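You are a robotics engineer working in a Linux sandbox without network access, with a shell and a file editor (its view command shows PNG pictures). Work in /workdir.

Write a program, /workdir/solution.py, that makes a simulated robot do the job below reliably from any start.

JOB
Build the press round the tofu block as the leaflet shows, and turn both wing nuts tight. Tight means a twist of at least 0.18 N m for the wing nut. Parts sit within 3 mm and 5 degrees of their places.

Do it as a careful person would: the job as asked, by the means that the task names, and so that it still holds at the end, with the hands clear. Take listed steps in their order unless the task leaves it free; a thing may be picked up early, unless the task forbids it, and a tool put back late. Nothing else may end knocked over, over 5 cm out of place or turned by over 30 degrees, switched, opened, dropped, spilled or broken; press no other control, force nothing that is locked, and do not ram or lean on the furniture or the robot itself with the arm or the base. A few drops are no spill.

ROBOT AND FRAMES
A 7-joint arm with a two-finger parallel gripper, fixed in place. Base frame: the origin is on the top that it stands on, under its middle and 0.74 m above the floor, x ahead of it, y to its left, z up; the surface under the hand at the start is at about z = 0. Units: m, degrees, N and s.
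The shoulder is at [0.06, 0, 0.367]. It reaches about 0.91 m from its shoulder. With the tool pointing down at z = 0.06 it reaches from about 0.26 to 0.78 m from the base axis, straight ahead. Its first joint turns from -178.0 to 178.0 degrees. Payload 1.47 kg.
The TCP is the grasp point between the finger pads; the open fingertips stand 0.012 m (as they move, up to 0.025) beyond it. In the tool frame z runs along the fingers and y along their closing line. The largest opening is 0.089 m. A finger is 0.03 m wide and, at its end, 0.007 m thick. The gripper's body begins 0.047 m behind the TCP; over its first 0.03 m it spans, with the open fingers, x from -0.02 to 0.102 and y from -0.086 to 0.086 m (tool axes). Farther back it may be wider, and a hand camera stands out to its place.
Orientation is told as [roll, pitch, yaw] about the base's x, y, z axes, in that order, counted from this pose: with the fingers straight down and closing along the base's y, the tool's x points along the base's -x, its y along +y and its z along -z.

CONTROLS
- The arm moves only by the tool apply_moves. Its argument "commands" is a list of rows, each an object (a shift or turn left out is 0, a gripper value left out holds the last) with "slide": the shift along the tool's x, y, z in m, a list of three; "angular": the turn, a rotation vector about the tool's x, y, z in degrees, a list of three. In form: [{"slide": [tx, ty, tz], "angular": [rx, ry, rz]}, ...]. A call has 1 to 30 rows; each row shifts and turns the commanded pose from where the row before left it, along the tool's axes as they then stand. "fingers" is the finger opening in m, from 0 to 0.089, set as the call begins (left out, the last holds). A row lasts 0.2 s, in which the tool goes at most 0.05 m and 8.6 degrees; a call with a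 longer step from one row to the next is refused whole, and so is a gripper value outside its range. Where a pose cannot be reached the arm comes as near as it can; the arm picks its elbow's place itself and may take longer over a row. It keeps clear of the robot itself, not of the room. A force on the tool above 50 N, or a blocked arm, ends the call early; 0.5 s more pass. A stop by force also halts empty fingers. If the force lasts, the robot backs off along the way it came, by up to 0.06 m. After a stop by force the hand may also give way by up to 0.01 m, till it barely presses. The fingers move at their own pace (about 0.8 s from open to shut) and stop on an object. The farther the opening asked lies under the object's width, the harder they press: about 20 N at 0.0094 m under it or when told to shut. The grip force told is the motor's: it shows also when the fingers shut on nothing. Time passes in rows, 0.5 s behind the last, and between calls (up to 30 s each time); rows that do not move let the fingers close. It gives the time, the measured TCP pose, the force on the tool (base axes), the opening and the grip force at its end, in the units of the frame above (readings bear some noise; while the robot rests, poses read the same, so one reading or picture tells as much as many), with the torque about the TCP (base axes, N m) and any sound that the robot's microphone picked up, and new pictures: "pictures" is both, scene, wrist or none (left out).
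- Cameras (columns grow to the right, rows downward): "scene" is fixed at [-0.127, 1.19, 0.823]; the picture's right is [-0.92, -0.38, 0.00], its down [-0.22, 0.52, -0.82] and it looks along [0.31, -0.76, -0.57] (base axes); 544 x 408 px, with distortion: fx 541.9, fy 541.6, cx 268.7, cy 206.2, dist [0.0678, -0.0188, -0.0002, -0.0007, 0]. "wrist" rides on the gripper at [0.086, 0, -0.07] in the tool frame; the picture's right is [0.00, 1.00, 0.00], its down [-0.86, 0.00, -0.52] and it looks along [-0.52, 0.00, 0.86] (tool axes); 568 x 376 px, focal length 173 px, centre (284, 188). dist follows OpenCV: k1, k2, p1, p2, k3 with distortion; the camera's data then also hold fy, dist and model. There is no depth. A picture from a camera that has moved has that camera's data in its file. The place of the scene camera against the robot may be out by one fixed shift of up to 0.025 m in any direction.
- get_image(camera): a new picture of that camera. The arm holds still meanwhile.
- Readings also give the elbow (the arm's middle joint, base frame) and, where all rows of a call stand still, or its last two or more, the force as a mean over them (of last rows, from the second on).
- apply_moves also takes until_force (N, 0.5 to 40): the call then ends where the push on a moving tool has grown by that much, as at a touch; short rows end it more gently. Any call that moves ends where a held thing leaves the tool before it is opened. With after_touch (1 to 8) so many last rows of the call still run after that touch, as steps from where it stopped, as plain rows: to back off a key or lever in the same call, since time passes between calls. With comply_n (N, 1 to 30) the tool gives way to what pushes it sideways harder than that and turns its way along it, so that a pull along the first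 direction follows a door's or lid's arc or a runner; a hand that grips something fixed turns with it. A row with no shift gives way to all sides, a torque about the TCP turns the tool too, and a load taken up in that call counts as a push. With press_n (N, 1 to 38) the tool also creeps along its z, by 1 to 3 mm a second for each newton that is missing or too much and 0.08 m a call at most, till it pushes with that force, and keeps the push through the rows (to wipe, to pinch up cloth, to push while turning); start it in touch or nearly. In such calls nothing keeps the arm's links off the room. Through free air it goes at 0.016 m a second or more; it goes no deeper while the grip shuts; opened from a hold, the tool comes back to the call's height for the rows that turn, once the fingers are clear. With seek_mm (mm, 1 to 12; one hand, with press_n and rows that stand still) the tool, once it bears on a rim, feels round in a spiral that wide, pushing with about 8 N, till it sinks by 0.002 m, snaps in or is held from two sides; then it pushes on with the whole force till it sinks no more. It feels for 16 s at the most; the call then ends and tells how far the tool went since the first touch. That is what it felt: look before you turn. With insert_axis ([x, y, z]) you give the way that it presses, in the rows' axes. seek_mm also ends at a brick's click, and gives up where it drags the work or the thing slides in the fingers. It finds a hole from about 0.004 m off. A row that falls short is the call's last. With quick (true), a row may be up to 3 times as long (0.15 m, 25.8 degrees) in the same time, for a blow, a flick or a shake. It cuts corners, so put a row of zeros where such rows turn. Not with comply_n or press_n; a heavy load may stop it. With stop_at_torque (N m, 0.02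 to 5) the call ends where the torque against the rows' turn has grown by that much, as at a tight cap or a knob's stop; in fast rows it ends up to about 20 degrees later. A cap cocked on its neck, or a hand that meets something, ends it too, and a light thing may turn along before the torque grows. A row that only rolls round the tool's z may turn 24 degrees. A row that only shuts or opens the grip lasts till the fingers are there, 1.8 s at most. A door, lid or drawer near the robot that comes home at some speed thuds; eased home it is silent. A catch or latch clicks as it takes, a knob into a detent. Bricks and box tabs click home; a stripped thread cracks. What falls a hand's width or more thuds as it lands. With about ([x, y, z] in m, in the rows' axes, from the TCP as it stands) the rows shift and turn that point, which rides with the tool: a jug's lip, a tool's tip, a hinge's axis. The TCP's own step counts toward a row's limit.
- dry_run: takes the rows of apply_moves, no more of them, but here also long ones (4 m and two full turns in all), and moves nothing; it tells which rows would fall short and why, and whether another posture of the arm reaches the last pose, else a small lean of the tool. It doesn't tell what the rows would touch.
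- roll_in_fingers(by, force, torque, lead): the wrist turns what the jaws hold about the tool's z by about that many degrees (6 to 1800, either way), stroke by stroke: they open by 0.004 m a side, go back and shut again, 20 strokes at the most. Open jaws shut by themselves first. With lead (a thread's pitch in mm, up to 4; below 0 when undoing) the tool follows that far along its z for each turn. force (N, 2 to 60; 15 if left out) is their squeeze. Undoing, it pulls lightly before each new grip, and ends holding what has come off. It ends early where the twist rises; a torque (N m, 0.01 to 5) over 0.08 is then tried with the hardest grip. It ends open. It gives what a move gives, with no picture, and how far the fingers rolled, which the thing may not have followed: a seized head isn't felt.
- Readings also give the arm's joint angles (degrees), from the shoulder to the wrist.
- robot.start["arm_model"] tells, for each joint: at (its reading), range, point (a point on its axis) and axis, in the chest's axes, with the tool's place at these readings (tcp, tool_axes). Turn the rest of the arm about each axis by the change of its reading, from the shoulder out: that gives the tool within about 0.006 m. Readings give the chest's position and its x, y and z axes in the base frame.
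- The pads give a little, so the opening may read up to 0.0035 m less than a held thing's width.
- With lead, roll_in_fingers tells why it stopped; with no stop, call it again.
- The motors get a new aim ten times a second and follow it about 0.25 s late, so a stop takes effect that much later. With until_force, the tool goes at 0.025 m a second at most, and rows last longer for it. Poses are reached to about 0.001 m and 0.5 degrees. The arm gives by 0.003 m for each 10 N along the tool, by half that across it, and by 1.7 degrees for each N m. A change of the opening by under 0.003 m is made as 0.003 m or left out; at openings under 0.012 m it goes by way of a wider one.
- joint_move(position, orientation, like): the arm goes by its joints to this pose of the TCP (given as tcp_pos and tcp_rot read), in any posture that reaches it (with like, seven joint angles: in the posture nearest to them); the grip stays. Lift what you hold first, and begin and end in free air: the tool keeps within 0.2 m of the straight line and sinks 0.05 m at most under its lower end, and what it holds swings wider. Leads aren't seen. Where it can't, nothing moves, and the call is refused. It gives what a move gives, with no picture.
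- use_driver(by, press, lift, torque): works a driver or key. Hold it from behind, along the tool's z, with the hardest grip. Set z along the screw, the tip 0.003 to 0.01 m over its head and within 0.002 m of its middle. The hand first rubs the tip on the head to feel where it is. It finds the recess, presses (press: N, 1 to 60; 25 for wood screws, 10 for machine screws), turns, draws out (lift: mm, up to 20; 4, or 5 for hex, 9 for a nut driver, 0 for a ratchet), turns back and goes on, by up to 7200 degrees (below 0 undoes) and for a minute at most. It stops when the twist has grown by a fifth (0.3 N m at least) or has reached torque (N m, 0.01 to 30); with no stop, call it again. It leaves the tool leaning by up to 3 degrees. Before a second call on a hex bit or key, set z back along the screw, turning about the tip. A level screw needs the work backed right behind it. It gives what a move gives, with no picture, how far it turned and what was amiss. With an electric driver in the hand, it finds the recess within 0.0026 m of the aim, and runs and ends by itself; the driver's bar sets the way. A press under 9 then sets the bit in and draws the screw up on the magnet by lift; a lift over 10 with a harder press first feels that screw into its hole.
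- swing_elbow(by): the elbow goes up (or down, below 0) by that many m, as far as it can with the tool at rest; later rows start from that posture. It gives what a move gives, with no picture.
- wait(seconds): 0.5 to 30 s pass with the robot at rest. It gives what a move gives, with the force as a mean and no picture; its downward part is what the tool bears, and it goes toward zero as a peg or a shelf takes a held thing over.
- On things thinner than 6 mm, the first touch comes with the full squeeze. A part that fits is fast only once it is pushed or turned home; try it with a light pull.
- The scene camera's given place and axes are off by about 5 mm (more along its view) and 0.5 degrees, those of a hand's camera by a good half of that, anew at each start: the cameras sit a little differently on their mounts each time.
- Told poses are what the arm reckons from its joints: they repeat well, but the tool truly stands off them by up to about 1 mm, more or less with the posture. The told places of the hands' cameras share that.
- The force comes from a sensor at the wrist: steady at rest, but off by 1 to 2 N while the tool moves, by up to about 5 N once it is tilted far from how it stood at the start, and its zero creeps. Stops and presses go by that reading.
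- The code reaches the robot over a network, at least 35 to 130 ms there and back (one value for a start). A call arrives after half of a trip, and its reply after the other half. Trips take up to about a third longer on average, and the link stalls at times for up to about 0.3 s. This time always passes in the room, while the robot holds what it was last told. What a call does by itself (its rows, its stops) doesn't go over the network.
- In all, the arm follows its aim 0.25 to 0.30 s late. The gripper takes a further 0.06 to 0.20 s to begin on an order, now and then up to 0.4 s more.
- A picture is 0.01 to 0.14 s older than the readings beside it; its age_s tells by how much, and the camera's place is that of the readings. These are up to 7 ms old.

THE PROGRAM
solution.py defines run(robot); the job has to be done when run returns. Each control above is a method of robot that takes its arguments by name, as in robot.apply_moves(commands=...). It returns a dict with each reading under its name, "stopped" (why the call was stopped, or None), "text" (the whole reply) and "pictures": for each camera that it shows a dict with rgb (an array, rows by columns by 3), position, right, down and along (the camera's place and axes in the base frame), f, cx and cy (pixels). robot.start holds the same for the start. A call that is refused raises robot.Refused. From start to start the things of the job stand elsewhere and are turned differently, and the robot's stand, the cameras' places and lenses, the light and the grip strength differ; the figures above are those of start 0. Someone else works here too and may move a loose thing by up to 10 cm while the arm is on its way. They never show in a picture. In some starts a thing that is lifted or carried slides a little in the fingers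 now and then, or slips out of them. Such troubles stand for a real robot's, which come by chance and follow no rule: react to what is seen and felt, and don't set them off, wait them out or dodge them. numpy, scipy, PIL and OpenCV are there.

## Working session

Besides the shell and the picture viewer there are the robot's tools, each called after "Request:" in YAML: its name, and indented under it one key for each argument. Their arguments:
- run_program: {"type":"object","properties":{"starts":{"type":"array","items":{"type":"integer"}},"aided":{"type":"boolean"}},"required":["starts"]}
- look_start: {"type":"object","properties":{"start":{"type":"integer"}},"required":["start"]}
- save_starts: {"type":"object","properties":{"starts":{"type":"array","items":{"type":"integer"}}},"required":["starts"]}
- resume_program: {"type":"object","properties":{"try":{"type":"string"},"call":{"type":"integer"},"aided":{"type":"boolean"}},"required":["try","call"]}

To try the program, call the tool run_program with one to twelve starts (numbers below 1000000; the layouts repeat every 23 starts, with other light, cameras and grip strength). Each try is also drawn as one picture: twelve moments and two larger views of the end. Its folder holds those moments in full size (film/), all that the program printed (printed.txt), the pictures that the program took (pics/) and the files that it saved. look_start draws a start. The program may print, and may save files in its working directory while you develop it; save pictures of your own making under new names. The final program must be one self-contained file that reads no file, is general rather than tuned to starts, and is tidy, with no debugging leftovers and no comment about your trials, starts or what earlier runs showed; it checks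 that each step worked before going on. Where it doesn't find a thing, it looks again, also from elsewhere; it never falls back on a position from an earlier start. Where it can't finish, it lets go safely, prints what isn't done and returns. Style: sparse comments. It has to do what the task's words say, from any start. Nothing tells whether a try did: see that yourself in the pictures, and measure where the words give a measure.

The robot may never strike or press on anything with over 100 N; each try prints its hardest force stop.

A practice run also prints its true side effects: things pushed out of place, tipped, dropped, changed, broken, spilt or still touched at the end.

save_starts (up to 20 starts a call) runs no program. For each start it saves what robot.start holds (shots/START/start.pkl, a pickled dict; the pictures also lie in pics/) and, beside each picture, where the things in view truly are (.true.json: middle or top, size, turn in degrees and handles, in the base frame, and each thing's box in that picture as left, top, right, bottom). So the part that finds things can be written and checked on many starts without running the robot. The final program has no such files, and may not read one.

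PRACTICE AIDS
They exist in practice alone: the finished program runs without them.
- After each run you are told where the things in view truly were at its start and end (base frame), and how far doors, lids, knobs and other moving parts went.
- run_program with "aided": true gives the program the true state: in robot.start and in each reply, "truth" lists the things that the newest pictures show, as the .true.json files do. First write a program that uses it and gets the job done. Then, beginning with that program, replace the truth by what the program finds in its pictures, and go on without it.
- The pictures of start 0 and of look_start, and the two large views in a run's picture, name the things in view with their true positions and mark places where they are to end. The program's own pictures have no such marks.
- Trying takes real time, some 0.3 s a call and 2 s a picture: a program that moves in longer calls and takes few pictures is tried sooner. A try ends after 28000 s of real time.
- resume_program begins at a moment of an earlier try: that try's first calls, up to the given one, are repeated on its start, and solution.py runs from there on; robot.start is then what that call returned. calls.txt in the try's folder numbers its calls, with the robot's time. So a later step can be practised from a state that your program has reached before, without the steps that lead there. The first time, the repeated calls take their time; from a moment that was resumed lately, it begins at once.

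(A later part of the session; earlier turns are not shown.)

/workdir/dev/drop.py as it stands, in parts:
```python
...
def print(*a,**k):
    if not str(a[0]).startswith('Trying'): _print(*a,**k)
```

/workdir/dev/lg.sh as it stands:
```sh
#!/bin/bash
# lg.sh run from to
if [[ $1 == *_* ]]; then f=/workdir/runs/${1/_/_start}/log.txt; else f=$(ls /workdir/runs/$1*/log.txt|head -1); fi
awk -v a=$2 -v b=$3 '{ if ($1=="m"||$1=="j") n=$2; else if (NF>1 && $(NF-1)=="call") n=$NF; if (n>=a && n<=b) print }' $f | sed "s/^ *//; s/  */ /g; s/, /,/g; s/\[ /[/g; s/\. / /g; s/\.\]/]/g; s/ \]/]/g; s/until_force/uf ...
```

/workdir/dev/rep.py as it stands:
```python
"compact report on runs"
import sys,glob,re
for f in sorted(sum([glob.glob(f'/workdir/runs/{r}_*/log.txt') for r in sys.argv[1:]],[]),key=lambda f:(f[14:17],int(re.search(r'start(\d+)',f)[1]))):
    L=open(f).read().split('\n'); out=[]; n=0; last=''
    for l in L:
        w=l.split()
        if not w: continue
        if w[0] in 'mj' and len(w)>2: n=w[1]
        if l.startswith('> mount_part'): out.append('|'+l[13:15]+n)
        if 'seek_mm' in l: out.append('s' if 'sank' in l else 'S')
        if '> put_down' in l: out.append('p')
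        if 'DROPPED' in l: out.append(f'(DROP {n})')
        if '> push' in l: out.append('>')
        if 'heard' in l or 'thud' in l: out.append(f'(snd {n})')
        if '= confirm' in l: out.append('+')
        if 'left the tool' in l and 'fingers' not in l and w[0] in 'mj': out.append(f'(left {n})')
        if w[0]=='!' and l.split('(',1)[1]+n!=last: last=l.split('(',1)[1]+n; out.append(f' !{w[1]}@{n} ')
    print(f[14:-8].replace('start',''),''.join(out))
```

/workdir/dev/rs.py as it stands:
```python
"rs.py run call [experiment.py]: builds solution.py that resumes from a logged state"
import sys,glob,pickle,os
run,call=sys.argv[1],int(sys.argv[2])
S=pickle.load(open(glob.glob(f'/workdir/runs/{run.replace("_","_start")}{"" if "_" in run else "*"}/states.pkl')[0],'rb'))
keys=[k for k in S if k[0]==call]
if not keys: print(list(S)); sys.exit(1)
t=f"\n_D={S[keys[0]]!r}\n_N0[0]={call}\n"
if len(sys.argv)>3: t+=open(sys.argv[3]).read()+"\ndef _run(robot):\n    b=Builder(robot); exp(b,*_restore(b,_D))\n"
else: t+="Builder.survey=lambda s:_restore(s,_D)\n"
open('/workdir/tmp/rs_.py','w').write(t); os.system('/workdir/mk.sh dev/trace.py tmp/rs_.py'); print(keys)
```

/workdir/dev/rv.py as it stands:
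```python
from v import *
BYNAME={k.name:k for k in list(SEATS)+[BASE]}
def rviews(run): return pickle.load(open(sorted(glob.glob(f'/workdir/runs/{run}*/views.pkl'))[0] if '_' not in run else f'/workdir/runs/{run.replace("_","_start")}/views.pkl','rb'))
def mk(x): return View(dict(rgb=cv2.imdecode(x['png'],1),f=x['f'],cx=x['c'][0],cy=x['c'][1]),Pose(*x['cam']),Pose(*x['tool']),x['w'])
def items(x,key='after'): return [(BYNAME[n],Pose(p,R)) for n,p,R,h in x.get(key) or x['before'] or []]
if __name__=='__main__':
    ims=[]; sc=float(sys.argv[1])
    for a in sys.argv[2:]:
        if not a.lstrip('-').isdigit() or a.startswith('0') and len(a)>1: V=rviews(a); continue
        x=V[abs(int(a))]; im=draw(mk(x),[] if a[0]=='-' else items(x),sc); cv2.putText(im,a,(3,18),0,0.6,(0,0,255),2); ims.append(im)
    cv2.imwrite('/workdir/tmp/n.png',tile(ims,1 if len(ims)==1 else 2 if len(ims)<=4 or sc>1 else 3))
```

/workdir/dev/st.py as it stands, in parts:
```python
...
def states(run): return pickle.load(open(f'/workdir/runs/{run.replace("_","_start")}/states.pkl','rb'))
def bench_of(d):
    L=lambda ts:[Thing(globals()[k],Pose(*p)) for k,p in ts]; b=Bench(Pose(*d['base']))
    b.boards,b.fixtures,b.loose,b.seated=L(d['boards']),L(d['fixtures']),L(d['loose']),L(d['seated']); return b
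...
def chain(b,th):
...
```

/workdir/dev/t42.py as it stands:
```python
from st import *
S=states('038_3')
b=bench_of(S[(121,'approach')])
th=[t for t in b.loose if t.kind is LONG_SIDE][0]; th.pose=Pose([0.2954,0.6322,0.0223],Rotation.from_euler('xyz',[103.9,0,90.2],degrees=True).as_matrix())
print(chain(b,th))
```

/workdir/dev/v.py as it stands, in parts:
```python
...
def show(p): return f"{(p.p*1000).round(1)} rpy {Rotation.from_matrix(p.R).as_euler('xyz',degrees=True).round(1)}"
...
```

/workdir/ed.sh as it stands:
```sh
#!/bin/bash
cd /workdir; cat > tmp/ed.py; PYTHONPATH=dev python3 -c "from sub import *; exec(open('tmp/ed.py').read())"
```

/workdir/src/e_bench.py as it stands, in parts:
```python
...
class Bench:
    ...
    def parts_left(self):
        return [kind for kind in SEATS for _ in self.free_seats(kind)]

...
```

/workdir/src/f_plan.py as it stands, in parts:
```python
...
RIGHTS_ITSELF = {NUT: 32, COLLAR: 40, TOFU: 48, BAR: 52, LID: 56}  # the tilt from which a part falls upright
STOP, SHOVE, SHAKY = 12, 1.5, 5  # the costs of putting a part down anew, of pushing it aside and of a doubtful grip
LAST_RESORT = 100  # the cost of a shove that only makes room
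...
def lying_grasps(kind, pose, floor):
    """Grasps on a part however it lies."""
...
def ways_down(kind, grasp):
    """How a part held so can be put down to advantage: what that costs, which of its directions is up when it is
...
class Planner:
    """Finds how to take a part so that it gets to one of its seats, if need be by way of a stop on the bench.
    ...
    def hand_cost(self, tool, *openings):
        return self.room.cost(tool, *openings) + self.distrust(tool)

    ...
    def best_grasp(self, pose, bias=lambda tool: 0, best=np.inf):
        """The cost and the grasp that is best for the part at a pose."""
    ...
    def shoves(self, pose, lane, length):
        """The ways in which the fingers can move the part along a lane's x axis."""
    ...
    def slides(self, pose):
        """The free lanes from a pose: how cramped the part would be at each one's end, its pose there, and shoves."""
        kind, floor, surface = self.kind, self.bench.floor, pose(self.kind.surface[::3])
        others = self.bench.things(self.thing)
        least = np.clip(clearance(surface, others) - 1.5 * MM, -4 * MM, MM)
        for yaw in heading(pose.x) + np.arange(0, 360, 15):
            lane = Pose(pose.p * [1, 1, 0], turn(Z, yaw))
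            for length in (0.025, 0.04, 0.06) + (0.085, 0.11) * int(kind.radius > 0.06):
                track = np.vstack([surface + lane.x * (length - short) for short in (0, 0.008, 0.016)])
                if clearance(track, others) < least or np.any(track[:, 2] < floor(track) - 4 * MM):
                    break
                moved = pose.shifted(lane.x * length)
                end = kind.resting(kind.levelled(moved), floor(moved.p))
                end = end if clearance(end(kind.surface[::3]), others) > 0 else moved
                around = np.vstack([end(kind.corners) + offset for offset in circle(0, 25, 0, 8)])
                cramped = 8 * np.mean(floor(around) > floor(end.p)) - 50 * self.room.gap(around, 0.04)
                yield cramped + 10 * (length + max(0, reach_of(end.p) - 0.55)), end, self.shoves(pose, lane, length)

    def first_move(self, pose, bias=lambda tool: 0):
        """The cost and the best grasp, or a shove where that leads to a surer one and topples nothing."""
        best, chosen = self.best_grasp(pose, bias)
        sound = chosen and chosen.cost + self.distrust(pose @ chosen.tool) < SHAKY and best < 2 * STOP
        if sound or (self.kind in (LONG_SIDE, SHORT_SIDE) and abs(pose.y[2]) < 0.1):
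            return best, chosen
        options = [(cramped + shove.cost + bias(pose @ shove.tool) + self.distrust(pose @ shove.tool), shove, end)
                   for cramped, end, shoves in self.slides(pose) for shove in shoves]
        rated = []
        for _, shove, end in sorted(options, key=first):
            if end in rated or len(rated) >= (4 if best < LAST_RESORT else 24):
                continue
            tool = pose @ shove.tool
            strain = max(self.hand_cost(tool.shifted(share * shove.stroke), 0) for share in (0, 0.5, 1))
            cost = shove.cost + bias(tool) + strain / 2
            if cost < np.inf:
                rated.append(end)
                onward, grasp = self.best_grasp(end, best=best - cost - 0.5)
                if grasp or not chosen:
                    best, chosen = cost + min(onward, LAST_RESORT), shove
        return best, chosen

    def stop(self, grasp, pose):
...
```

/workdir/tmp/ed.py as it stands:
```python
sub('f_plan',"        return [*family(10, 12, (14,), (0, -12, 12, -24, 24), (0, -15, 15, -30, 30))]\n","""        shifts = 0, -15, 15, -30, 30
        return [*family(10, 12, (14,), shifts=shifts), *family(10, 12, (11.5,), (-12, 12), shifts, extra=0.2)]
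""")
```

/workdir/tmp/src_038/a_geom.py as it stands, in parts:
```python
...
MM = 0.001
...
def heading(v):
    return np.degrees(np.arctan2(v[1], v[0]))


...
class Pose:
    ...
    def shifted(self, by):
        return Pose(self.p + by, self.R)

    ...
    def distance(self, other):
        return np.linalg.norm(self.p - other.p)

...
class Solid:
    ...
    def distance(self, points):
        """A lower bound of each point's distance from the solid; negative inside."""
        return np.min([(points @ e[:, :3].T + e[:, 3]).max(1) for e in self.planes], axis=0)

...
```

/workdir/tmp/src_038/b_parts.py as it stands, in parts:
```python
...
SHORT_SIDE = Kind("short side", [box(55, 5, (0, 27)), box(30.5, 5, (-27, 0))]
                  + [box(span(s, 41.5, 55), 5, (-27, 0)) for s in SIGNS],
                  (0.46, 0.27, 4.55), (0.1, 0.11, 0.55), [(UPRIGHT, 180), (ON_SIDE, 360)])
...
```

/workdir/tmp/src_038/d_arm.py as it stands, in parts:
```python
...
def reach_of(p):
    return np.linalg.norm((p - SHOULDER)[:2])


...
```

Request:
resume_program:
  try: "040_start7"
  call: 115
  aided: true

```text
start 7: the program ran to its end; ended at 1382 s after 563 calls; force stops 1, the hardest at 50 N; side effects: none; picture: runs/050_start7/film.png
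truly, at the start (base frame, m): tofu press base middle [0.338, -0.217, 0.07], turned -90.0 degrees; tofu block middle [0.191, -0.418, 0.028], turned 18.0 degrees; long mould side middle [0.196, 0.067, 0.041], turned -91.0 degrees; short mould side middle [0.346, 0.065, 0.037], turned -91.0 degrees; black collar middle [0.285, -0.397, 0.016], turned -106.0 degrees; long mould side middle [0.271, 0.066, 0.041], turned -91.0 degrees; short mould side middle [0.421, 0.064, 0.037], turned -91.0 degrees; black collar middle [0.271, -0.694, 0.016], turned -63.0 degrees; press lid middle [0.213, -0.549, 0.03], turned -35.0 degrees; press bar middle [0.448, -0.552, 0.018], turned 16.0 degrees; wing nut middle [0.297, -0.466, 0.019], turned 93.0 degrees; wing nut middle [0.32, -0.68, 0.019], turned 17.0 degrees; green board middle [0.311, 0.086, 0.011], turned -91.0 degrees; tofu press leaflet middle [0.588, -0.22, 0.133], turned -90.0 degrees
truly, at the end (base frame, m): tofu press base middle [0.337, -0.217, 0.07], turned -90.0 degrees; long mould side middle [0.301, -0.217, 0.051], turned 90.0 degrees; short mould side middle [0.337, -0.165, 0.055], turned -180.0 degrees; black collar middle [0.337, -0.315, 0.126], turned -112.0 degrees; long mould side middle [0.373, -0.217, 0.051], turned -90.0 degrees; short mould side middle [0.337, -0.269, 0.055], turned -180.0 degrees; black collar middle [0.337, -0.119, 0.126], turned 158.0 degrees; press lid middle [0.337, -0.217, 0.084], turned -90.0 degrees; press bar middle [0.337, -0.218, 0.112], turned 90.0 degrees; wing nut middle [0.337, -0.315, 0.143], turned -19.0 degrees; wing nut middle [0.337, -0.119, 0.143], turned 37.0 degrees; green board middle [0.311, 0.086, 0.011], turned -91.0 degrees; tofu press leaflet middle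 [0.588, -0.22, 0.133], turned -90.0 degrees
Trying again: the wing nut isn't in the fingers.
Trying again: the wing nut isn't in the fingers.
The press is built and both wing nuts are tight.
cpu 150 pics 86 clock 1381.2
```

```bash
cd /workdir; python3 dev/rep.py 050; grep -n "above 50\|over 50\|50 N" runs/050_start7/log.txt | cut -c1-260 | head; grep -n "force on the" runs/050_start7/log.txt | cut -c1-50,150-330 | head -20
```

```text
66:     m 156 2 [0.6 0.  2.5] {'until_force': 3.5}0.01] stopped in row 2: the force on the tool changed by as much a
104:     m 182 14 [ 3.7  0.  10.2] {'until_force': 0.0, 0.02] stopped in row 6: the force on the tool changed by as much a
144:     m 209 14 [ 3.8  0.  10.1] {'until_force':5, -0.09, 0.05] stopped in row 6: the force on the tool changed by as much a
183:     m 235 14 [-0.3 -0.1 10.7] {'until_force':, 0.02] stopped in row 7: the force on the tool changed by as much a
201:     m 247 10 [ 0.7 -0.2  7. ] {'until_force':, 0.01] stopped in row 9: the force on the tool changed by as much a
231:     m 266 13 [ 1.8  0.  10.2] {'until_force':0, 0.02] stopped in row 13: the force on the tool changed by as much 
271:     m 293 14 [-0.1  0.  11. ] {'until_force':2, 0.02] stopped in row 7: the force on the tool changed by as much a
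289:     m 305 10 [1.2 0.  6.9] {'until_force': 3}3, 0.03] stopped in row 9: the force on the tool changed by as much a
309:     m 319 14 [ 1.7  0.  10.4] {'until_force':0.01, 0.02] stopped in row 7: the force on the tool changed by as much a
327:     m 331 10 [0. 0. 7.] {'until_force': 3} t 2] stopped in row 8: the force on the tool changed by as much a
366:     m 358 10 [0. 0. 7.] {'until_force': 3} t ] stopped in row 6: the force on the tool changed by as much a
383:      m 370 13 [-7.6  0.   4.8] {'until_force', 0.05, -0.15] stopped in row 10: the force on the tool changed by as much 
417:     m 392 13 [-0.1  0.  10.3] {'until_force': 0.04, 0.03] stopped in row 13: the force on the tool changed by as much 
420:     m 394 11 [ 0.  0. -3.] {'until_force': 2.1, -0.01] stopped in row 3: the force on the tool changed by as much a
525:     m 490 10 [-1.8  0.   6.8] {'until_force':, 0.02] stopped in row 7: the force on the tool changed by as much a
562:     m 513 10 [-1.8  0.   6.8] {'until_force':02, 0.04] stopped in row 7: the force on the tool changed by as much a
565:     m 515 1 [0. 0. 0.] {'fingers': 0.0218} t 4] stopped in row 1: the force on the tool passed its limit at 
606:     m 542 10 [-1.6  0.4  6.8] {'until_force':5, 0.0] stopped in row 5: the force on the tool changed by as much a
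623:      m 554 13 [-8.6  0.   2.7] {'until_force' -0.2, 0.35] stopped in row 13: the force on the tool changed by as much 
660:     m 578 13 [ 0.   0.  10.3] {'until_force':0.06, 0.03] stopped in row 13: the force on the tool changed by as much Traceback (most recent call last):
  File "/workdir/dev/rep.py", line 9, in <module>
    if l.startswith('> mount_part'): out.append('|'+l[13:15]+n)
                                                ~~~~~~~~~~~~^~
TypeError: can only concatenate str (not "int") to str
```

```bash
cd /workdir; sed -i "s/out=\[\]; n=0/out=[]; n='0'/" dev/rep.py; python3 dev/rep.py 050; dev/lg.sh 050_7 483 546 200 | grep -v "travel\|look_at\|^j "
```

```text
050_7 |lo0s+|sh159+|sh184+|li211+|ba237s+|co269+|co295+|wi321p(left 342)p+|wi477 !inspect_grip@493  !inspect_grip@516 p+
m 484 6 [8.7 53 100.5] {fingers: 0.0429} [306 -679.4 115.2] [0.0,14.9,167.1] w 42.4 g 0.1 F [0.1,-0.5,-0.4] T [0.07,0.01,0.04] 
= recognise 0.6504 wing nut [316.5 -679.8 19] rpy [94 -19.8 16] TRUE d [-0.5 1.2 -0] yaw 17.0 tilt 90 v62
m 486 10 [-12.6 -0.7 46.2] {uf: 6} [306.7 -679.4 67.4] [0.1,15.0,167.1] w 42.4 g 0.0 F [0.4,-0.2,-0.1] T [0.01,0.06,0.02] 
= recognise 0.6434 wing nut [316.6 -680 18.8] rpy [91.6 -18.4 17.1] TRUE d [-0.4 1 -0.2] yaw 17.0 tilt 90 v63
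> reach_for wing nut [316.6 -680 18.8] rpy [91.6 -18.4 17.1]  call 487
m 488 2 [1.8 0.2 6.7] {fingers: 0.0459} [309.1 -680.2 62.2] [-0.1,15.0,152.7] w 45.6 g 0.0 F [0.3,-0.1,0.1] T [0.01,0.05,0.03] 
m 489 12 [-6 0 22.3] {uf: 4} [309.3 -679.9 38.8] [-0.1,15.0,152.9] w 45.6 g 0.0 F [0.4,-0.4,0.1] T [0.04,0.07,0.03] 
m 490 10 [-1.8 0 6.8] {uf: 3} [309.6 -680.9 36.3] [-0.1,14.9,152.8] w 45.6 g 0.1 F [0.7,0.1,0.6] T [0.03,0.11,0.02] stopped in row 7 F
m 491 1 [0.1 0 -0.6] {} [309.5 -681 36.3] [-0.1,15.0,152.8] w 45.6 g 0.1 F [0.6,-0.1,0.6] T [0.06,0.11,0.02] 
> take wing nut [316.6 -680 18.8] rpy [91.6 -18.4 17.1]  call 491
m 492 1 [0 0 0] {fingers: 0.0219} [309.9 -681.3 40.9] [0.0,15.1,152.4] w 22.0 g 1.7 F [-0.2,1.6,5.5] T [0.07,0.07,0.04] 
m 493 5 [4.1 0 -15.5] {uf: 15} [309.1 -679.9 53] [-0.1,14.9,152.3] w 21.6 g 0.0 F [0.6,-0.5,-0.2] T [0.05,0.09,0.02] 
! inspect_grip Lost("the wing nut isnt in the fingers")
! take Lost("the wing nut isnt in the fingers")
! attempt Lost("the wing nut isnt in the fingers")
> recover wing nut [316.6 -680 18.8] rpy [91.6 -18.4 17.1] call 494
m 495 1 [0 0 0] {fingers: 0.0459} [309.2 -680 53.1] [-0.1,14.9,152.3] w 45.6 g 0.1 F [0.6,-0.7,0.3] T [0.08,0.11,0.03] 
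m 496 10 [-5 -43.7 -165.2] {} [287 -619.6 211.1] [-0.1,15.0,152.3] w 45.6 g 0.1 F [0.4,-0.6,0.3] T [0.07,0.07,0.04] 
m 497 1 [0 0 0] {fingers: 0.089} [286.9 -619.7 211.3] [-0.1,15.0,152.8] w 88.8 g 0.0 F [0.3,-0.5,-0.1] T [0.06,0.04,0.04] 
> look_round [0.3185 -0.6834 -0.0087] call 497
wing nut [321.4 -688.7 18.9] rpy [89.5 -18.2 -8.5]
> find wing nut call 501
> attempt wing nut [321.4 -688.7 18.9] rpy [89.5 -18.2 -8.5] call 501
> approach wing nut [321.4 -688.7 18.9] rpy [89.5 -18.2 -8.5]  call 501
m 503 7 [52.5 -42.9 104.1] {fingers: 0.0508} [319.2 -702.1 113.6] [-0.1,15.0,81.4] w 50.8 g 0.0 F [0.3,-0.6,0.2] T [0.08,0.04,0.01] 
= recognise 0.6847 wing nut [321.3 -688.3 19] rpy [94.5 -18.3 -8.1] TRUE d [0.3 0.7 -0] yaw -8.0 tilt 90 v67
m 505 8 [-49.9 42.9 -113.9] {} [288.3 -619.3 211.1] [-0.1,15.1,81.5] w 50.8 g 0.0 F [0.3,-0.6,0.2] T [0.08,0.04,0.01] 
m 507 6 [31.1 37.7 106.9] {fingers: 0.043} [311.7 -683.5 115.7] [0.0,15.2,143.5] w 42.8 g 0.0 F [0.6,-0.3,0.4] T [0.05,0.1,0.02] 
= recognise 0.6538 wing nut [321.4 -688.3 19] rpy [94.1 -18.8 -9] TRUE d [0.4 0.7 -0] yaw -8.0 tilt 90 v68
m 509 10 [-12.5 -0.3 46.4] {uf: 6} [311.7 -684.1 67.2] [-0.1,15.1,142.5] w 42.8 g 0.1 F [0.3,-0.8,-0.2] T [0.11,0.05,0.04] 
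= recognise 0.6385 wing nut [321.4 -688.3 18.9] rpy [92.5 -18.5 -8.4] TRUE d [0.4 0.7 -0.1] yaw -8.0 tilt 90 v69
> reach_for wing nut [321.4 -688.3 18.9] rpy [92.5 -18.5 -8.4]  call 510
m 511 2 [1.6 -0.6 6.6] {fingers: 0.0458} [314 -685.6 61.2] [-0.1,15.2,127.5] w 46.0 g 0.1 F [0.2,-1.1,0.1] T [0.14,0.03,0.05] 
m 512 12 [-6 0 22.2] {uf: 4} [314.6 -685.4 38.4] [-0.2,15.2,127.7] w 46.0 g 0.0 F [0.7,-0.8,0.1] T [0.11,0.11,0.02] 
m 513 10 [-1.8 0 6.8] {uf: 3} [314.7 -685.6 36.4] [-0.1,15.1,127.7] w 46.0 g 0.1 F [0.0,-0.8,0.6] T [0.12,0.02,0.04] stopped in row 7 F
m 514 1 [0.1 0 -0.6] {} [314.8 -685.6 36.4] [-0.1,15.2,127.7] w 46.0 g 0.1 F [-0.4,-0.1,1.4] T [0.11,0.04,0.01] 
> take wing nut [321.4 -688.3 18.9] rpy [92.5 -18.5 -8.4]  call 514
m 515 1 [0 0 0] {fingers: 0.0218} [315.1 -687.5 40.7] [0.3,15.5,127.3] w 33.6 g 0.3 F [0.8,-0.7,3.6] T [0.11,0.11,0.04] stopped in row 1: the force on the tool passed its limit at 
m 516 5 [4.3 0.1 -15.4] {uf: 15} [313.3 -686.5 54] [0.2,15.2,127.2] w 34.0 g 0.0 F [0.3,-0.9,0.0] T [0.11,0.05,0.03] 
! inspect_grip Lost("the wing nut isnt in the fingers")
! take Lost("the wing nut isnt in the fingers")
! attempt Lost("the wing nut isnt in the fingers")
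> recover wing nut [321.4 -688.3 18.9] rpy [92.5 -18.5 -8.4] call 517
m 518 1 [0 0 0] {fingers: 0.0458} [313.3 -686.6 54] [0.2,15.2,127.2] w 46.0 g 0.0 F [0.3,-0.8,0.0] T [0.1,0.05,0.03] 
m 519 10 [-26.2 -20.5 -168] {} [287.9 -618.7 209.7] [0.2,15.3,127.2] w 46.0 g 0.0 F [0.4,-0.8,0.1] T [0.1,0.06,0.03] 
m 520 1 [0 0 0] {fingers: 0.089} [287.8 -619 208.7] [0.1,15.2,127.2] w 88.4 g 0.1 F [0.2,-0.6,-0.2] T [0.08,0.03,0.03] 
> look_round [0.325 -0.6904 -0.0073] call 520
wing nut [317.6 -696 19.2] rpy [89 -19.2 -17.8]
> find wing nut call 524
> attempt wing nut [317.6 -696 19.2] rpy [89 -19.2 -17.8] call 524
> approach wing nut [317.6 -696 19.2] rpy [89 -19.2 -17.8]  call 524
m 526 7 [48.5 -57 103.2] {fingers: 0.0507} [313 -709.1 113.1] [-0.1,14.9,71.9] w 50.4 g 0.0 F [-0.2,-0.3,-0.1] T [0.03,-0.02,0.02] 
= recognise 0.6797 wing nut [317.8 -696.2 18.9] rpy [91.8 -17.3 -18.4] TRUE d [0.8 0.8 -0.1] yaw -18.0 tilt 90 v73
m 528 8 [-45.9 57 -112.7] {} [282.4 -621.3 211.3] [-0.1,15.0,71.9] w 50.4 g 0.1 F [-0.1,-0.8,0.1] T [0.11,-0.02,0.01] 
m 530 6 [-0.8 -66.1 98.4] {fingers: 0.0301} [295.9 -693 116.7] [0.2,-15.1,-2.8] w 30.4 g 0.1 F [0.1,-0.9,0.2] T [0.12,0.02,0.06] 
= recognise 0.6633 wing nut [317.7 -695.7 19] rpy [93.7 -18.8 -16.4] TRUE d [0.7 1.3 -0] yaw -18.0 tilt 90 v74
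m 532 10 [8.4 2 47.1] {uf: 6} [300.4 -690.8 68.1] [0.1,-15.1,-15.0] w 30.4 g 0.1 F [0.2,-0.9,0.1] T [0.13,0.03,0.05] 
= recognise 0.6674 wing nut [317.9 -696.3 19] rpy [90.2 -15.7 -16.6] TRUE d [0.9 0.7 0] yaw -18.0 tilt 90 v75
m 534 9 [1.4 58.8 -150] {} [276.3 -623.5 213.2] [0.0,-15.1,-15.0] w 30.4 g 0.0 F [0.3,-0.9,0.5] T [0.14,0.06,0.05] 
m 536 7 [47.4 -55.4 115.3] {fingers: 0.0513} [313.7 -709.4 112.7] [0.1,15.0,73.6] w 51.6 g 0.0 F [0.0,-0.7,-0.1] T [0.1,0.0,0.02] 
= recognise 0.6556 wing nut [317.6 -696.2 19] rpy [90.9 -14 -16.8] TRUE d [0.6 0.8 0] yaw -18.0 tilt 90 v76
m 538 10 [-11.8 -1.3 45.5] {uf: 6} [314.8 -710.4 67.1] [1.8,14.4,73.9] w 51.6 g 0.0 F [0.4,-1.2,0.5] T [0.18,0.04,0.0] 
= recognise 0.6658 wing nut [317.6 -696.1 18.9] rpy [91.9 -18.9 -17.8] TRUE d [0.6 0.9 -0.1] yaw -18.0 tilt 90 v77
> reach_for wing nut [317.6 -696.1 18.9] rpy [91.9 -18.9 -17.8]  call 539
m 540 2 [-1.4 3.5 6.1] {fingers: 0.0513} [312.1 -709.2 60.6] [-3.3,13.5,71.9] w 51.6 g 0.0 F [0.7,-0.6,0.0] T [0.09,0.08,0.0] 
m 541 12 [-5.4 -0.1 22.4] {uf: 4} [312.4 -709.7 37.4] [-3.3,13.5,71.8] w 51.6 g 0.1 F [0.6,-0.8,0.3] T [0.12,0.09,0.0] 
m 542 10 [-1.6 0.4 6.8] {uf: 3} [312.7 -709.6 37.1] [-3.3,13.4,71.8] w 51.6 g 0.1 F [0.4,-0.9,0.4] T [0.13,0.05,0.0] stopped in row 5 F
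m 543 1 [0.2 0 -0.8] {} [312.7 -708.9 37.9] [-3.3,13.5,71.8] w 51.6 g 0.1 F [0.3,-1.1,0.6] T [0.16,0.03,0.01] 
> take wing nut [317.6 -696.1 18.9] rpy [91.9 -18.9 -17.8]  call 543
m 544 1 [0 0 0] {fingers: 0.0273} [312.7 -709.2 38.2] [-3.3,13.4,71.8] w 41.2 g 28.0 F [-0.3,0.3,4.2] T [0.26,0.1,0.0] 
m 545 5 [3.7 -0.9 -15.5] {uf: 15} [312.7 -709.4 54.1] [-3.3,13.5,71.8] w 41.2 g 27.5 F [0.4,-1.0,-0.1] T [0.14,0.05,0.01] 
= inspect_grip 0.6536 vs grasp [-0.7 -3.3 -1.8] rpy [-0.7 0 -0.2] TRUE d [0.9 2.6 -0.6] yaw -21.0 tilt 90 v78
> put_down call 546
```

```bash
cd /workdir/dev; export OMP_NUM_THREADS=1 OPENBLAS_NUM_THREADS=1; cat > t46.py <<'E'
from st import *
S=states(sys.argv[1]); k=[k for k in S if k[0]==int(sys.argv[2])][0]; b=bench_of(S[k]); kind=b.parts_left()[0]
for th in [t for t in b.loose if t.kind is kind]:
    P=Planner(b,th); print(show(th.pose)); R=[]
    for g in lying_grasps(kind,th.pose,b.floor):
        t=th.pose@g.tool; w=min(map(first,ways_down(kind,g)),default=3*STOP); h=P.hand_cost(t,g.width,g.opening)
        R.append((g.cost+w+min(h,50),f'w{g.width*1000:.0f} yaw {heading(t.y):.0f} z {t.z.round(2)} c {g.cost:.1f} down {w:.1f} hand {h:.1f}'))
    seen=set()
    for c,s in sorted(R):
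        key=s.split()[0]+str(c>50)
        if key not in seen: seen.add(key); print(round(c,1),s)
    print(chain(b,th))
E
python3 t46.py 050_7 491
```

```text
[ 316.6 -680.    18.8] rpy [ 91.6 -18.4  17.1]
21.7 w36 yaw -117 z [ 0.23 -0.12 -0.97] c 9.4 down 12.0 hand 0.3
24.2 w33 yaw -102 z [ 0.25 -0.06 -0.97] c 11.8 down 12.0 hand 0.4
25.2 w32 yaw -102 z [ 0.25 -0.06 -0.97] c 12.7 down 12.0 hand 0.5
25.4 w17 yaw 138 z [-0.17 -0.19 -0.97] c 12.7 down 12.1 hand 0.6
25.8 w31 yaw -102 z [ 0.25 -0.06 -0.97] c 13.4 down 12.0 hand 0.4
27.2 w20 yaw -57 z [-0.22 -0.14 -0.97] c 13.0 down 12.1 hand 2.1
27.4 w27 yaw -87 z [ 0.26  0.01 -0.97] c 14.2 down 12.0 hand 1.1
27.5 w28 yaw 93 z [ 0.26  0.01 -0.97] c 14.3 down 12.0 hand 1.2
27.9 w25 yaw 93 z [ 0.26  0.01 -0.97] c 15.0 down 12.0 hand 0.9
41.6 w40 yaw -162 z [ 0.08 -0.25 -0.97] c 5.4 down 36.0 hand 0.2
41.7 w41 yaw -162 z [ 0.08 -0.25 -0.97] c 5.5 down 36.0 hand 0.3
42.0 w39 yaw -162 z [ 0.08 -0.25 -0.97] c 5.8 down 36.0 hand 0.2
43.5 w38 yaw -162 z [ 0.08 -0.25 -0.97] c 7.3 down 36.0 hand 0.2
46.6 w34 yaw -12 z [-0. -0. -1.] c 8.5 down 36.0 hand 2.1
47.4 w35 yaw 168 z [-0.06 -0.25 -0.97] c 11.2 down 36.0 hand 0.2
47.6 w37 yaw -132 z [ 0.19 -0.17 -0.97] c 11.3 down 36.0 hand 0.2
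49.7 w21 yaw 93 z [ 0.26  0.01 -0.97] c 12.7 down 36.0 hand 1.1
50.0 w32 yaw -42 z [-0.17 -0.19 -0.97] c 13.2 down 36.0 hand 0.8
50.1 w29 yaw -42 z [-0.17 -0.19 -0.97] c 13.6 down 36.0 hand 0.5
50.3 w21 yaw 93 z [ 0.26  0.01 -0.97] c 13.1 down 36.0 hand 1.2
50.4 w33 yaw 153 z [-0.12 -0.23 -0.97] c 14.0 down 36.0 hand 0.4
50.8 w27 yaw -42 z [-0.17 -0.19 -0.97] c 14.2 down 36.0 hand 0.5
52.1 w18 yaw -102 z [ 0.25 -0.06 -0.97] c 15.6 down 36.0 hand 0.5
52.5 w36 yaw -147 z [ 0.14 -0.22 -0.97] c 16.3 down 36.0 hand 0.2
52.9 w14 yaw -102 z [ 0.25 -0.06 -0.97] c 16.4 down 36.0 hand 0.6
55.2 w41 yaw -162 z [-0. -0. -1.] c 1.2 down 4.0 hand inf
59.8 w39 yaw -162 z [-0.08  0.25 -0.97] c 7.3 down 2.5 hand inf
60.3 w40 yaw -177 z [-0. -0. -1.] c 6.2 down 4.1 hand inf
62.6 w13 yaw -117 z [-0. -0. -1.] c 8.5 down 4.0 hand inf
65.3 w38 yaw 168 z [ 0.06  0.25 -0.97] c 12.4 down 2.9 hand inf
67.4 w20 yaw -57 z [ 0.22  0.14 -0.97] c 13.5 down 3.9 hand inf
68.5 w10 yaw 168 z [ 0.06  0.25 -0.97] c 15.8 down 2.7 hand inf
70.9 w25 yaw -87 z [-0. -0. -1.] c 8.9 down 12.0 hand inf
71.1 w22 yaw -72 z [-0. -0. -1.] c 9.1 down 12.0 hand inf
72.0 w26 yaw 93 z [-0. -0. -1.] c 10.0 down 12.0 hand inf
72.3 w17 yaw -42 z [-0. -0. -1.] c 10.3 down 12.0 hand inf
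73.0 w28 yaw -102 z [-0. -0. -1.] c 10.9 down 12.0 hand inf
73.1 w35 yaw -27 z [ 0.12  0.23 -0.97] c 11.1 down 12.0 hand inf
74.8 w31 yaw -42 z [ 0.17  0.19 -0.97] c 12.8 down 12.0 hand inf
77.8 w30 yaw -102 z [-0.25  0.06 -0.97] c 15.8 down 12.1 hand inf
94.2 w34 yaw 63 z [-0. -0. -1.] c 8.2 down 36.0 hand inf
94.5 w37 yaw 48 z [-0. -0. -1.] c 8.5 down 36.0 hand inf
33.7 i w36 c9.4 slant 15 -> d189 tilt 90 slant 14 j6 10 | 16.1 i w42 c0.1 slant 0 -> d189 tilt 24 slant 66 j6 73 | 1.4 D w42 c0.0 slant 0 (10.4s)
```

```bash
cd /workdir; export OMP_NUM_THREADS=1 OPENBLAS_NUM_THREADS=1; ./ed.sh <<'E'
sub('f_plan',"""            return min(seated, STOP + min(map(first, ways_down(self.kind, grasp)), default=3 * STOP))
""","""            unturned = STOP + 2 if self.kind in RIGHTS_ITSELF else 3 * STOP
            return min(seated, STOP + min(map(first, ways_down(self.kind, grasp)), default=unturned))
""")
sub('f_plan',"cost += SHAKY * shaky + abs","cost += 2 * SHAKY * shaky + abs")
E
cd dev; python3 t46.py 050_7 491 | sed -n '2,4p;$p'; cd ..; python3 dev/rep.py 040 | grep _11;  grep -E "recognise|> push|! |> take|> put_down|DROP" runs/040_start11/log.txt | cut -c1-150 | sed -n '/DROP/,$p' | awk 'NR<12 || NR%3==0' | head -24
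```

```text
26.7 w36 yaw -117 z [ 0.23 -0.12 -0.97] c 14.4 down 12.0 hand 0.3
29.2 w33 yaw -102 z [ 0.25 -0.06 -0.97] c 16.8 down 12.0 hand 0.4
30.2 w32 yaw -102 z [ 0.25 -0.06 -0.97] c 17.7 down 12.0 hand 0.5
31.6 i w40 c5.4 slant 15 -> d189 tilt 92 slant 15 j6 10 | 17.3 i w41 c1.2 slant 0 -> d189 tilt 24 slant 68 j6 74 | 1.4 D w42 c0.0 slant 0 (11.3s)
040_11 |to38+|lo70+|lo97+|sh132s+|sh158(snd 174)(DROP 175) !travel@175 >>>>>>>>>>>>>>> !mount_part@411 
  (DROPPED) short side call 175
    ! travel Failed('dropped')
   ! travel Failed('dropped')
  ! line_up Failed('dropped')
 ! attempt Failed('dropped')
   = recognise 0.7508 short side [455.2 195.5   5. ] rpy [90.   0.  94.9]  TRUE d [-0.8  0.5  0. ] yaw 95.0 tilt 90 v48
   = recognise 0.6806 short side [455.3 195.6   5.1] rpy [90.   0.  95.1]  TRUE d [-0.7  0.6  0.1] yaw 95.0 tilt 90 v49
  > push short side [455.3 195.6   5.1] rpy [90.   0.  95.1] . call 186
   = recognise 0.6583 short side [465.7 216.8   4.9] rpy [90.   0.  95.5]  TRUE d [-0.3 -0.2 -0.1] yaw 95.0 tilt 90 v52
   = recognise 0.6655 short side [465.6 216.7   4.7] rpy [90.  -0.  95.4]  TRUE d [-0.4 -0.3 -0.3] yaw 95.0 tilt 90 v53
  > push short side [465.6 216.7   4.7] rpy [90.  -0.  95.4] . call 200
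   = recognise 0.8046 short side [453.  237.8   5. ] rpy [90.  -0.  95.9]  TRUE d [0.  0.8 0. ] yaw 96.0 tilt 90 v56
   = recognise 0.8028 short side [456.3 213.4   5. ] rpy [90.  -0.  95.9]  TRUE d [ 0.3 -0.6 -0. ] yaw 96.0 tilt 90 v60
   = recognise 0.7994 short side [454.3 237.7   5. ] rpy [90.  -0.  96.1]  TRUE d [ 0.3 -0.3 -0. ] yaw 96.0 tilt 90 v64
   = recognise 0.8213 short side [455.9 225.9   5. ] rpy [90.  0. 96.]  TRUE d [-0.1 -0.1  0. ] yaw 96.0 tilt 90 v68
   = recognise 0.8628 short side [458.8 201.2   5. ] rpy [90.   0.  96.2]  TRUE d [-0.2 -0.8  0. ] yaw 96.0 tilt 90 v72
   = recognise 0.6941 short side [456.2 225.3   5.1] rpy [90.  -0.  96.8]  TRUE d [-0.8  0.3  0.1] yaw 97.0 tilt 90 v76
   = recognise 0.8479 short side [460.2 201.1   5. ] rpy [90.  -0.  96.8]  TRUE d [0.2 0.1 0. ] yaw 97.0 tilt 90 v80
   = recognise 0.7821 short side [458.7 224.2   5. ] rpy [90.   0.  96.8]  TRUE d [ 0.7  0.2 -0. ] yaw 97.0 tilt 90 v84
   = recognise 0.7151 short side [461.9 199.5   4.9] rpy [90.   0.  96.9]  TRUE d [-0.1 -0.5 -0.1] yaw 97.0 tilt 90 v88
   = recognise 0.8181 short side [454.  221.8   5. ] rpy [90.   0.  97.4]  TRUE d [-0.  -0.2  0. ] yaw 97.0 tilt 90 v92
   = recognise 0.8262 short side [457.9 197.4   5. ] rpy [90.   0.  97.3]  TRUE d [-0.1  0.4 -0. ] yaw 97.0 tilt 90 v96
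   = recognise 0.793 short side [455.3 221.9   5. ] rpy [90.   0.  97.6]  TRUE d [0.3 0.9 0. ] yaw 98.0 tilt 90 v100
   = recognise 0.8227 short side [458.9 197.1   5. ] rpy [90.   0.  97.5]  TRUE d [-0.1  0.1  0. ] yaw 97.0 tilt 90 v104
```

```bash
cd /workdir/dev; export OMP_NUM_THREADS=1 OPENBLAS_NUM_THREADS=1; python3 -c "
from st import *
S=states('040_11'); print([k for k in S if 175<k[0]<230]); b=bench_of(S[[k for k in S if k[0]>190][1]])
for t in [b.base]+b.boards+b.fixtures+b.loose: print(getattr(t.kind,'name','?'),show(t.pose))
"; python3 rv.py 1.3 040_11 46 47
```

```text
[(181, 'approach'), (189, 'recover'), (195, 'approach'), (203, 'recover'), (209, 'approach'), (220, 'recover'), (226, 'approach')]
base [335.5 282.1  -0. ] rpy [ 0.  -0.  96.9]
board [311.9 591.4  -0.1] rpy [-0.   0.   0.2]
board [303.4 -26.9  -0.2] rpy [-0.   0.  88.3]
? [0. 0. 0.] rpy [0. 0. 0.]
leaflet [597.8 325.1   0.1] rpy [ -0.   -0.  -90.7]
? [311.9 591.4  -0.1] rpy [ -0.   -0.  -89.8]
bar [403.6 -30.2  18. ] rpy [ 0.   0.  88.4]
collar [453.1   8.2  16. ] rpy [-0.  -0.   0.4]
collar [347.3  60.4  16. ] rpy [-0.  -0.  -0.3]
wing nut [477.4 -59.2   9. ] rpy [ 86.7   3.3 126.1]
wing nut [314.9 -18.1  19. ] rpy [95.8 -6.4 43.4]
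short side [452.7 236.7   5. ] rpy [90.  -0.  95.4]
```

View /workdir/tmp/n.png

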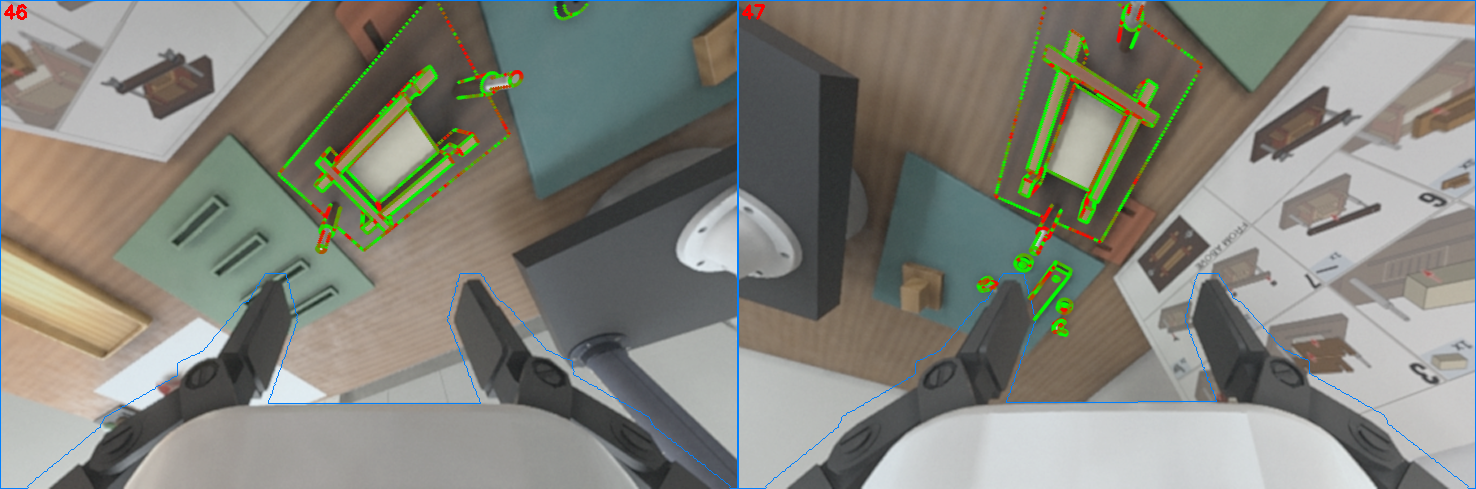

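```bash
cd /workdir/dev; export OMP_NUM_THREADS=1 OPENBLAS_NUM_THREADS=1; cat > t47.py <<'E'
from st import *
import time
S=states('040_11'); b=bench_of(S[(181,'approach')]); th=[t for t in b.loose if t.kind is SHORT_SIDE][0]
P=Planner(b,th); print(show(th.pose))
for dy in range(0,250,40):
    print(dy,[f'{P.best_grasp(th.pose.shifted(np.array([dx-dy*0.06,dy,0])*MM))[0]:.0f}' for dx in range(-4,17,4)])
for c,e,sh in sorted(P.slides(th.pose),key=first)[:12]: print(round(c,2),((e.p-th.pose.p)*1000).round(),[round(max(P.hand_cost((th.pose@s.tool).shifted(k*s.stroke),0) for k in(0,.5,1)),1) for s in sh if s.drag])
E
python3 t47.py
```

```text
[454.3 196.5   8. ] rpy [90.3 -1.2 95.7]
0 ['inf', 'inf', 'inf', 'inf', 'inf', 'inf']
40 ['inf', 'inf', 'inf', 'inf', 'inf', 'inf']
80 ['inf', 'inf', 'inf', 'inf', 'inf', 'inf']
120 ['inf', 'inf', 'inf', 'inf', 'inf', 'inf']
160 ['inf', 'inf', 'inf', 'inf', '32', 'inf']
200 ['50', '50', '50', '27', '51', 'inf']
240 ['48', '49', '49', '49', '50', '52']
1.59 [16. 19.  0.] [inf, inf, inf, inf, np.float64(0.3), inf, np.float64(0.8), inf]
1.74 [-2. 25. -3.] [inf, inf, np.float64(0.2), np.float64(0.2), inf, np.float64(0.6), np.float64(0.2), np.float64(0.2)]
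1.79 [ 4. 25. -3.] [inf, inf, np.float64(0.2), np.float64(0.4), np.float64(0.8), np.float64(0.3), np.float64(0.3), np.float64(0.6)]
1.86 [14. 84. -3.] [inf, inf, np.float64(1.1), inf, np.float64(0.8), np.float64(0.6), np.float64(1.2), inf]
1.87 [10. 23. -3.] [inf, inf, np.float64(0.4), inf, np.float64(0.3), inf, np.float64(0.6), inf]
1.99 [-4. 40. -3.] [inf, inf, np.float64(0.2), np.float64(0.2), inf, np.float64(0.6), np.float64(0.2), np.float64(0.2)]
2.11 [10. 59. -3.] [inf, inf, np.float64(0.4), np.float64(1.8), np.float64(0.8), np.float64(0.4), np.float64(0.6), np.float64(2.0)]
2.19 [ 6. 39. -3.] [inf, inf, np.float64(0.3), np.float64(0.7), np.float64(0.8), np.float64(0.4), np.float64(0.4), np.float64(0.8)]
2.26 [-8. 85. -3.] [inf, inf, np.float64(0.2), np.float64(0.2), inf, np.float64(0.6), np.float64(0.2), np.float64(0.2)]
2.27 [-6. 60. -3.] [inf, inf, np.float64(0.2), np.float64(0.2), inf, np.float64(0.6), np.float64(0.2), np.float64(0.2)]
2.51 [-11. 109.  -3.] [inf, inf, np.float64(0.2), inf, inf, np.float64(0.6), np.float64(0.2), inf]
```

```bash
cd /workdir; export OMP_NUM_THREADS=1 OPENBLAS_NUM_THREADS=1; ./ed.sh <<'E'
sub('f_plan',"(0.025, 0.04, 0.06) + (0.085, 0.11) * int(kind.radius > 0.06)","(0.025, 0.04, 0.06) + (0.085, 0.11, 0.14, 0.17, 0.2) * int(kind.radius > 0.05)")
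sub('f_plan',"""                yield cramped + 10 * (length + max(0, reach_of(end.p) - 0.55)), end, self.shoves(pose, lane, length)
""","""                cramped += 3 * length ** 0.5 + 10 * max(0, reach_of(end.p) - 0.55)
                yield cramped, end, self.shoves(pose, lane, length)
""")
sub('f_plan',"""                onward, grasp = self.best_grasp(end, best=best - cost - 0.5)
                if grasp or not chosen:
                    best, chosen = cost + min(onward, LAST_RESORT), shove
""","""                onward, grasp = self.best_grasp(end, best=best - cost - 0.5)
                cost += onward if grasp else LAST_RESORT + 0.2 / end.distance(pose)
                if cost < best:
                    best, chosen = cost, shove
""")
E
cd dev; cat > t47.py <<'E'
from st import *
S=states('040_11'); b=bench_of(S[(181,'approach')]); th=[t for t in b.loose if t.kind is SHORT_SIDE][0]
print(chain(b,th))
E
python3 t47.py; python3 t42.py | tail -3 | cut -c1-400; python3 rs.py 040_11 181
```

```text
103.5 drag [-17 169] z13 | 55.7 drag [ 19 -16] z10 | 53.2 i w54 c1.8 slant 15 -> d314 tilt 90 slant 15 j6 32 | 25.5 i w54 c0.4 slant 30 -> d299 tilt 90 slant 60 j6 87 | 14.0 i w10 c0.5 slant 30 -> d295 tilt 0 slant 60 j6 53 | (22.7s)
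50.9 drag [ 0 -85] z31 | 37.3 shove [-27 26] z12 | 35.6 i w62 c7.1 slant 33 -> d349 tilt 90 slant 60 j6 81 | 13.4 i w10 c0.3 slant 30 -> d594 tilt 0 slant 60 j6 61 | 1.7 D w10 c0.0 slant 0 (11.5s)
[(181, 'approach')]
```

Request:
resume_program:
  try: "040_start11"
  call: 181
  aided: true

```text
start 11: the program ran to its end; ended at 2040 s after 695 calls; force stops 0; side effects: none; picture: runs/051_start11/film.png
truly, at the start (base frame, m): tofu press base middle [0.335, 0.282, 0.07], turned -83.0 degrees; tofu block middle [0.237, 0.062, 0.028], turned 129.0 degrees; long mould side middle [0.198, 0.57, 0.041], turned -90.0 degrees; short mould side middle [0.348, 0.57, 0.037], turned -90.0 degrees; black collar middle [0.347, 0.06, 0.016], turned -40.0 degrees; long mould side middle [0.273, 0.57, 0.041], turned -90.0 degrees; short mould side middle [0.423, 0.57, 0.037], turned -90.0 degrees; black collar middle [0.453, 0.008, 0.016], turned -112.0 degrees; press lid middle [0.22, -0.09, 0.03], turned -80.0 degrees; press bar middle [0.404, -0.03, 0.018], turned -92.0 degrees; wing nut middle [0.315, -0.019, 0.019], turned 45.0 degrees; wing nut middle [0.478, -0.059, 0.009], turned 127.0 degrees; tofu press leaflet middle [0.595, 0.32, 0.133], turned -91.0 degrees
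truly, at the end (base frame, m): tofu press base middle [0.335, 0.281, 0.07], turned -84.0 degrees; long mould side middle [0.3, 0.277, 0.051], turned -84.0 degrees; short mould side middle [0.33, 0.333, 0.055], turned -174.0 degrees; black collar middle [0.346, 0.185, 0.126], turned 53.0 degrees; long mould side middle [0.371, 0.285, 0.051], turned -83.0 degrees; short mould side middle [0.341, 0.23, 0.055], turned 6.0 degrees; black collar middle [0.325, 0.379, 0.126], turned 59.0 degrees; press lid middle [0.336, 0.281, 0.084], turned 96.0 degrees; press bar middle [0.335, 0.281, 0.112], turned 96.0 degrees; wing nut middle [0.325, 0.379, 0.143], turned 177.0 degrees; wing nut middle [0.346, 0.184, 0.143], turned -134.0 degrees; teal board middle [0.303, -0.029, 0.005], turned -92.0 degrees; tofu press leaflet middle [0.595, 0.32, 0.133], turned -91.0 degrees
Trying again: the short side isn't where it was.
solution.py:1966: UserWarning: Gimbal lock detected. Setting third angle to zero since it is not possible to uniquely determine all angles.
  if not short: log(ind+'>',name,*[_fmt(x) for x in a],f'call {_LAST["n"]}')
Trying again: the wing nut doesn't come tight.
The press is built and both wing nuts are tight.
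cpu 345 pics 97 clock 2039.5
```

```bash
cd /workdir; python3 dev/rep.py 051; n=$(grep -n "! screw_down" runs/051_start11/log.txt | cut -d: -f1); grep -n "> screw_down\|> start_thread" runs/051_start11/log.txt | cut -c1-120
```

```text
051_11 |sh0 !recognise@183 >(snd 216)ppS+|li293+|ba335+|co363s+|co389s+|wi415p(left 436)+|wi553p !screw_down@732 p+
479:  > start_thread call 461
483:  > screw_down wing nut [324.4 379.1 149.7] rpy [  0.1   0.3 141.3] 140.9 call 464
657:  > start_thread call 609
661:  > screw_down wing nut [345.7 186.7 149.7] rpy [ -0.1  -0.  111.3] 111.3 call 612
860:  > start_thread call 781
864:  > screw_down wing nut [344.7 184.2 149.7] rpy [ -0.3  -0.  -83.5] 95.68 call 784
```

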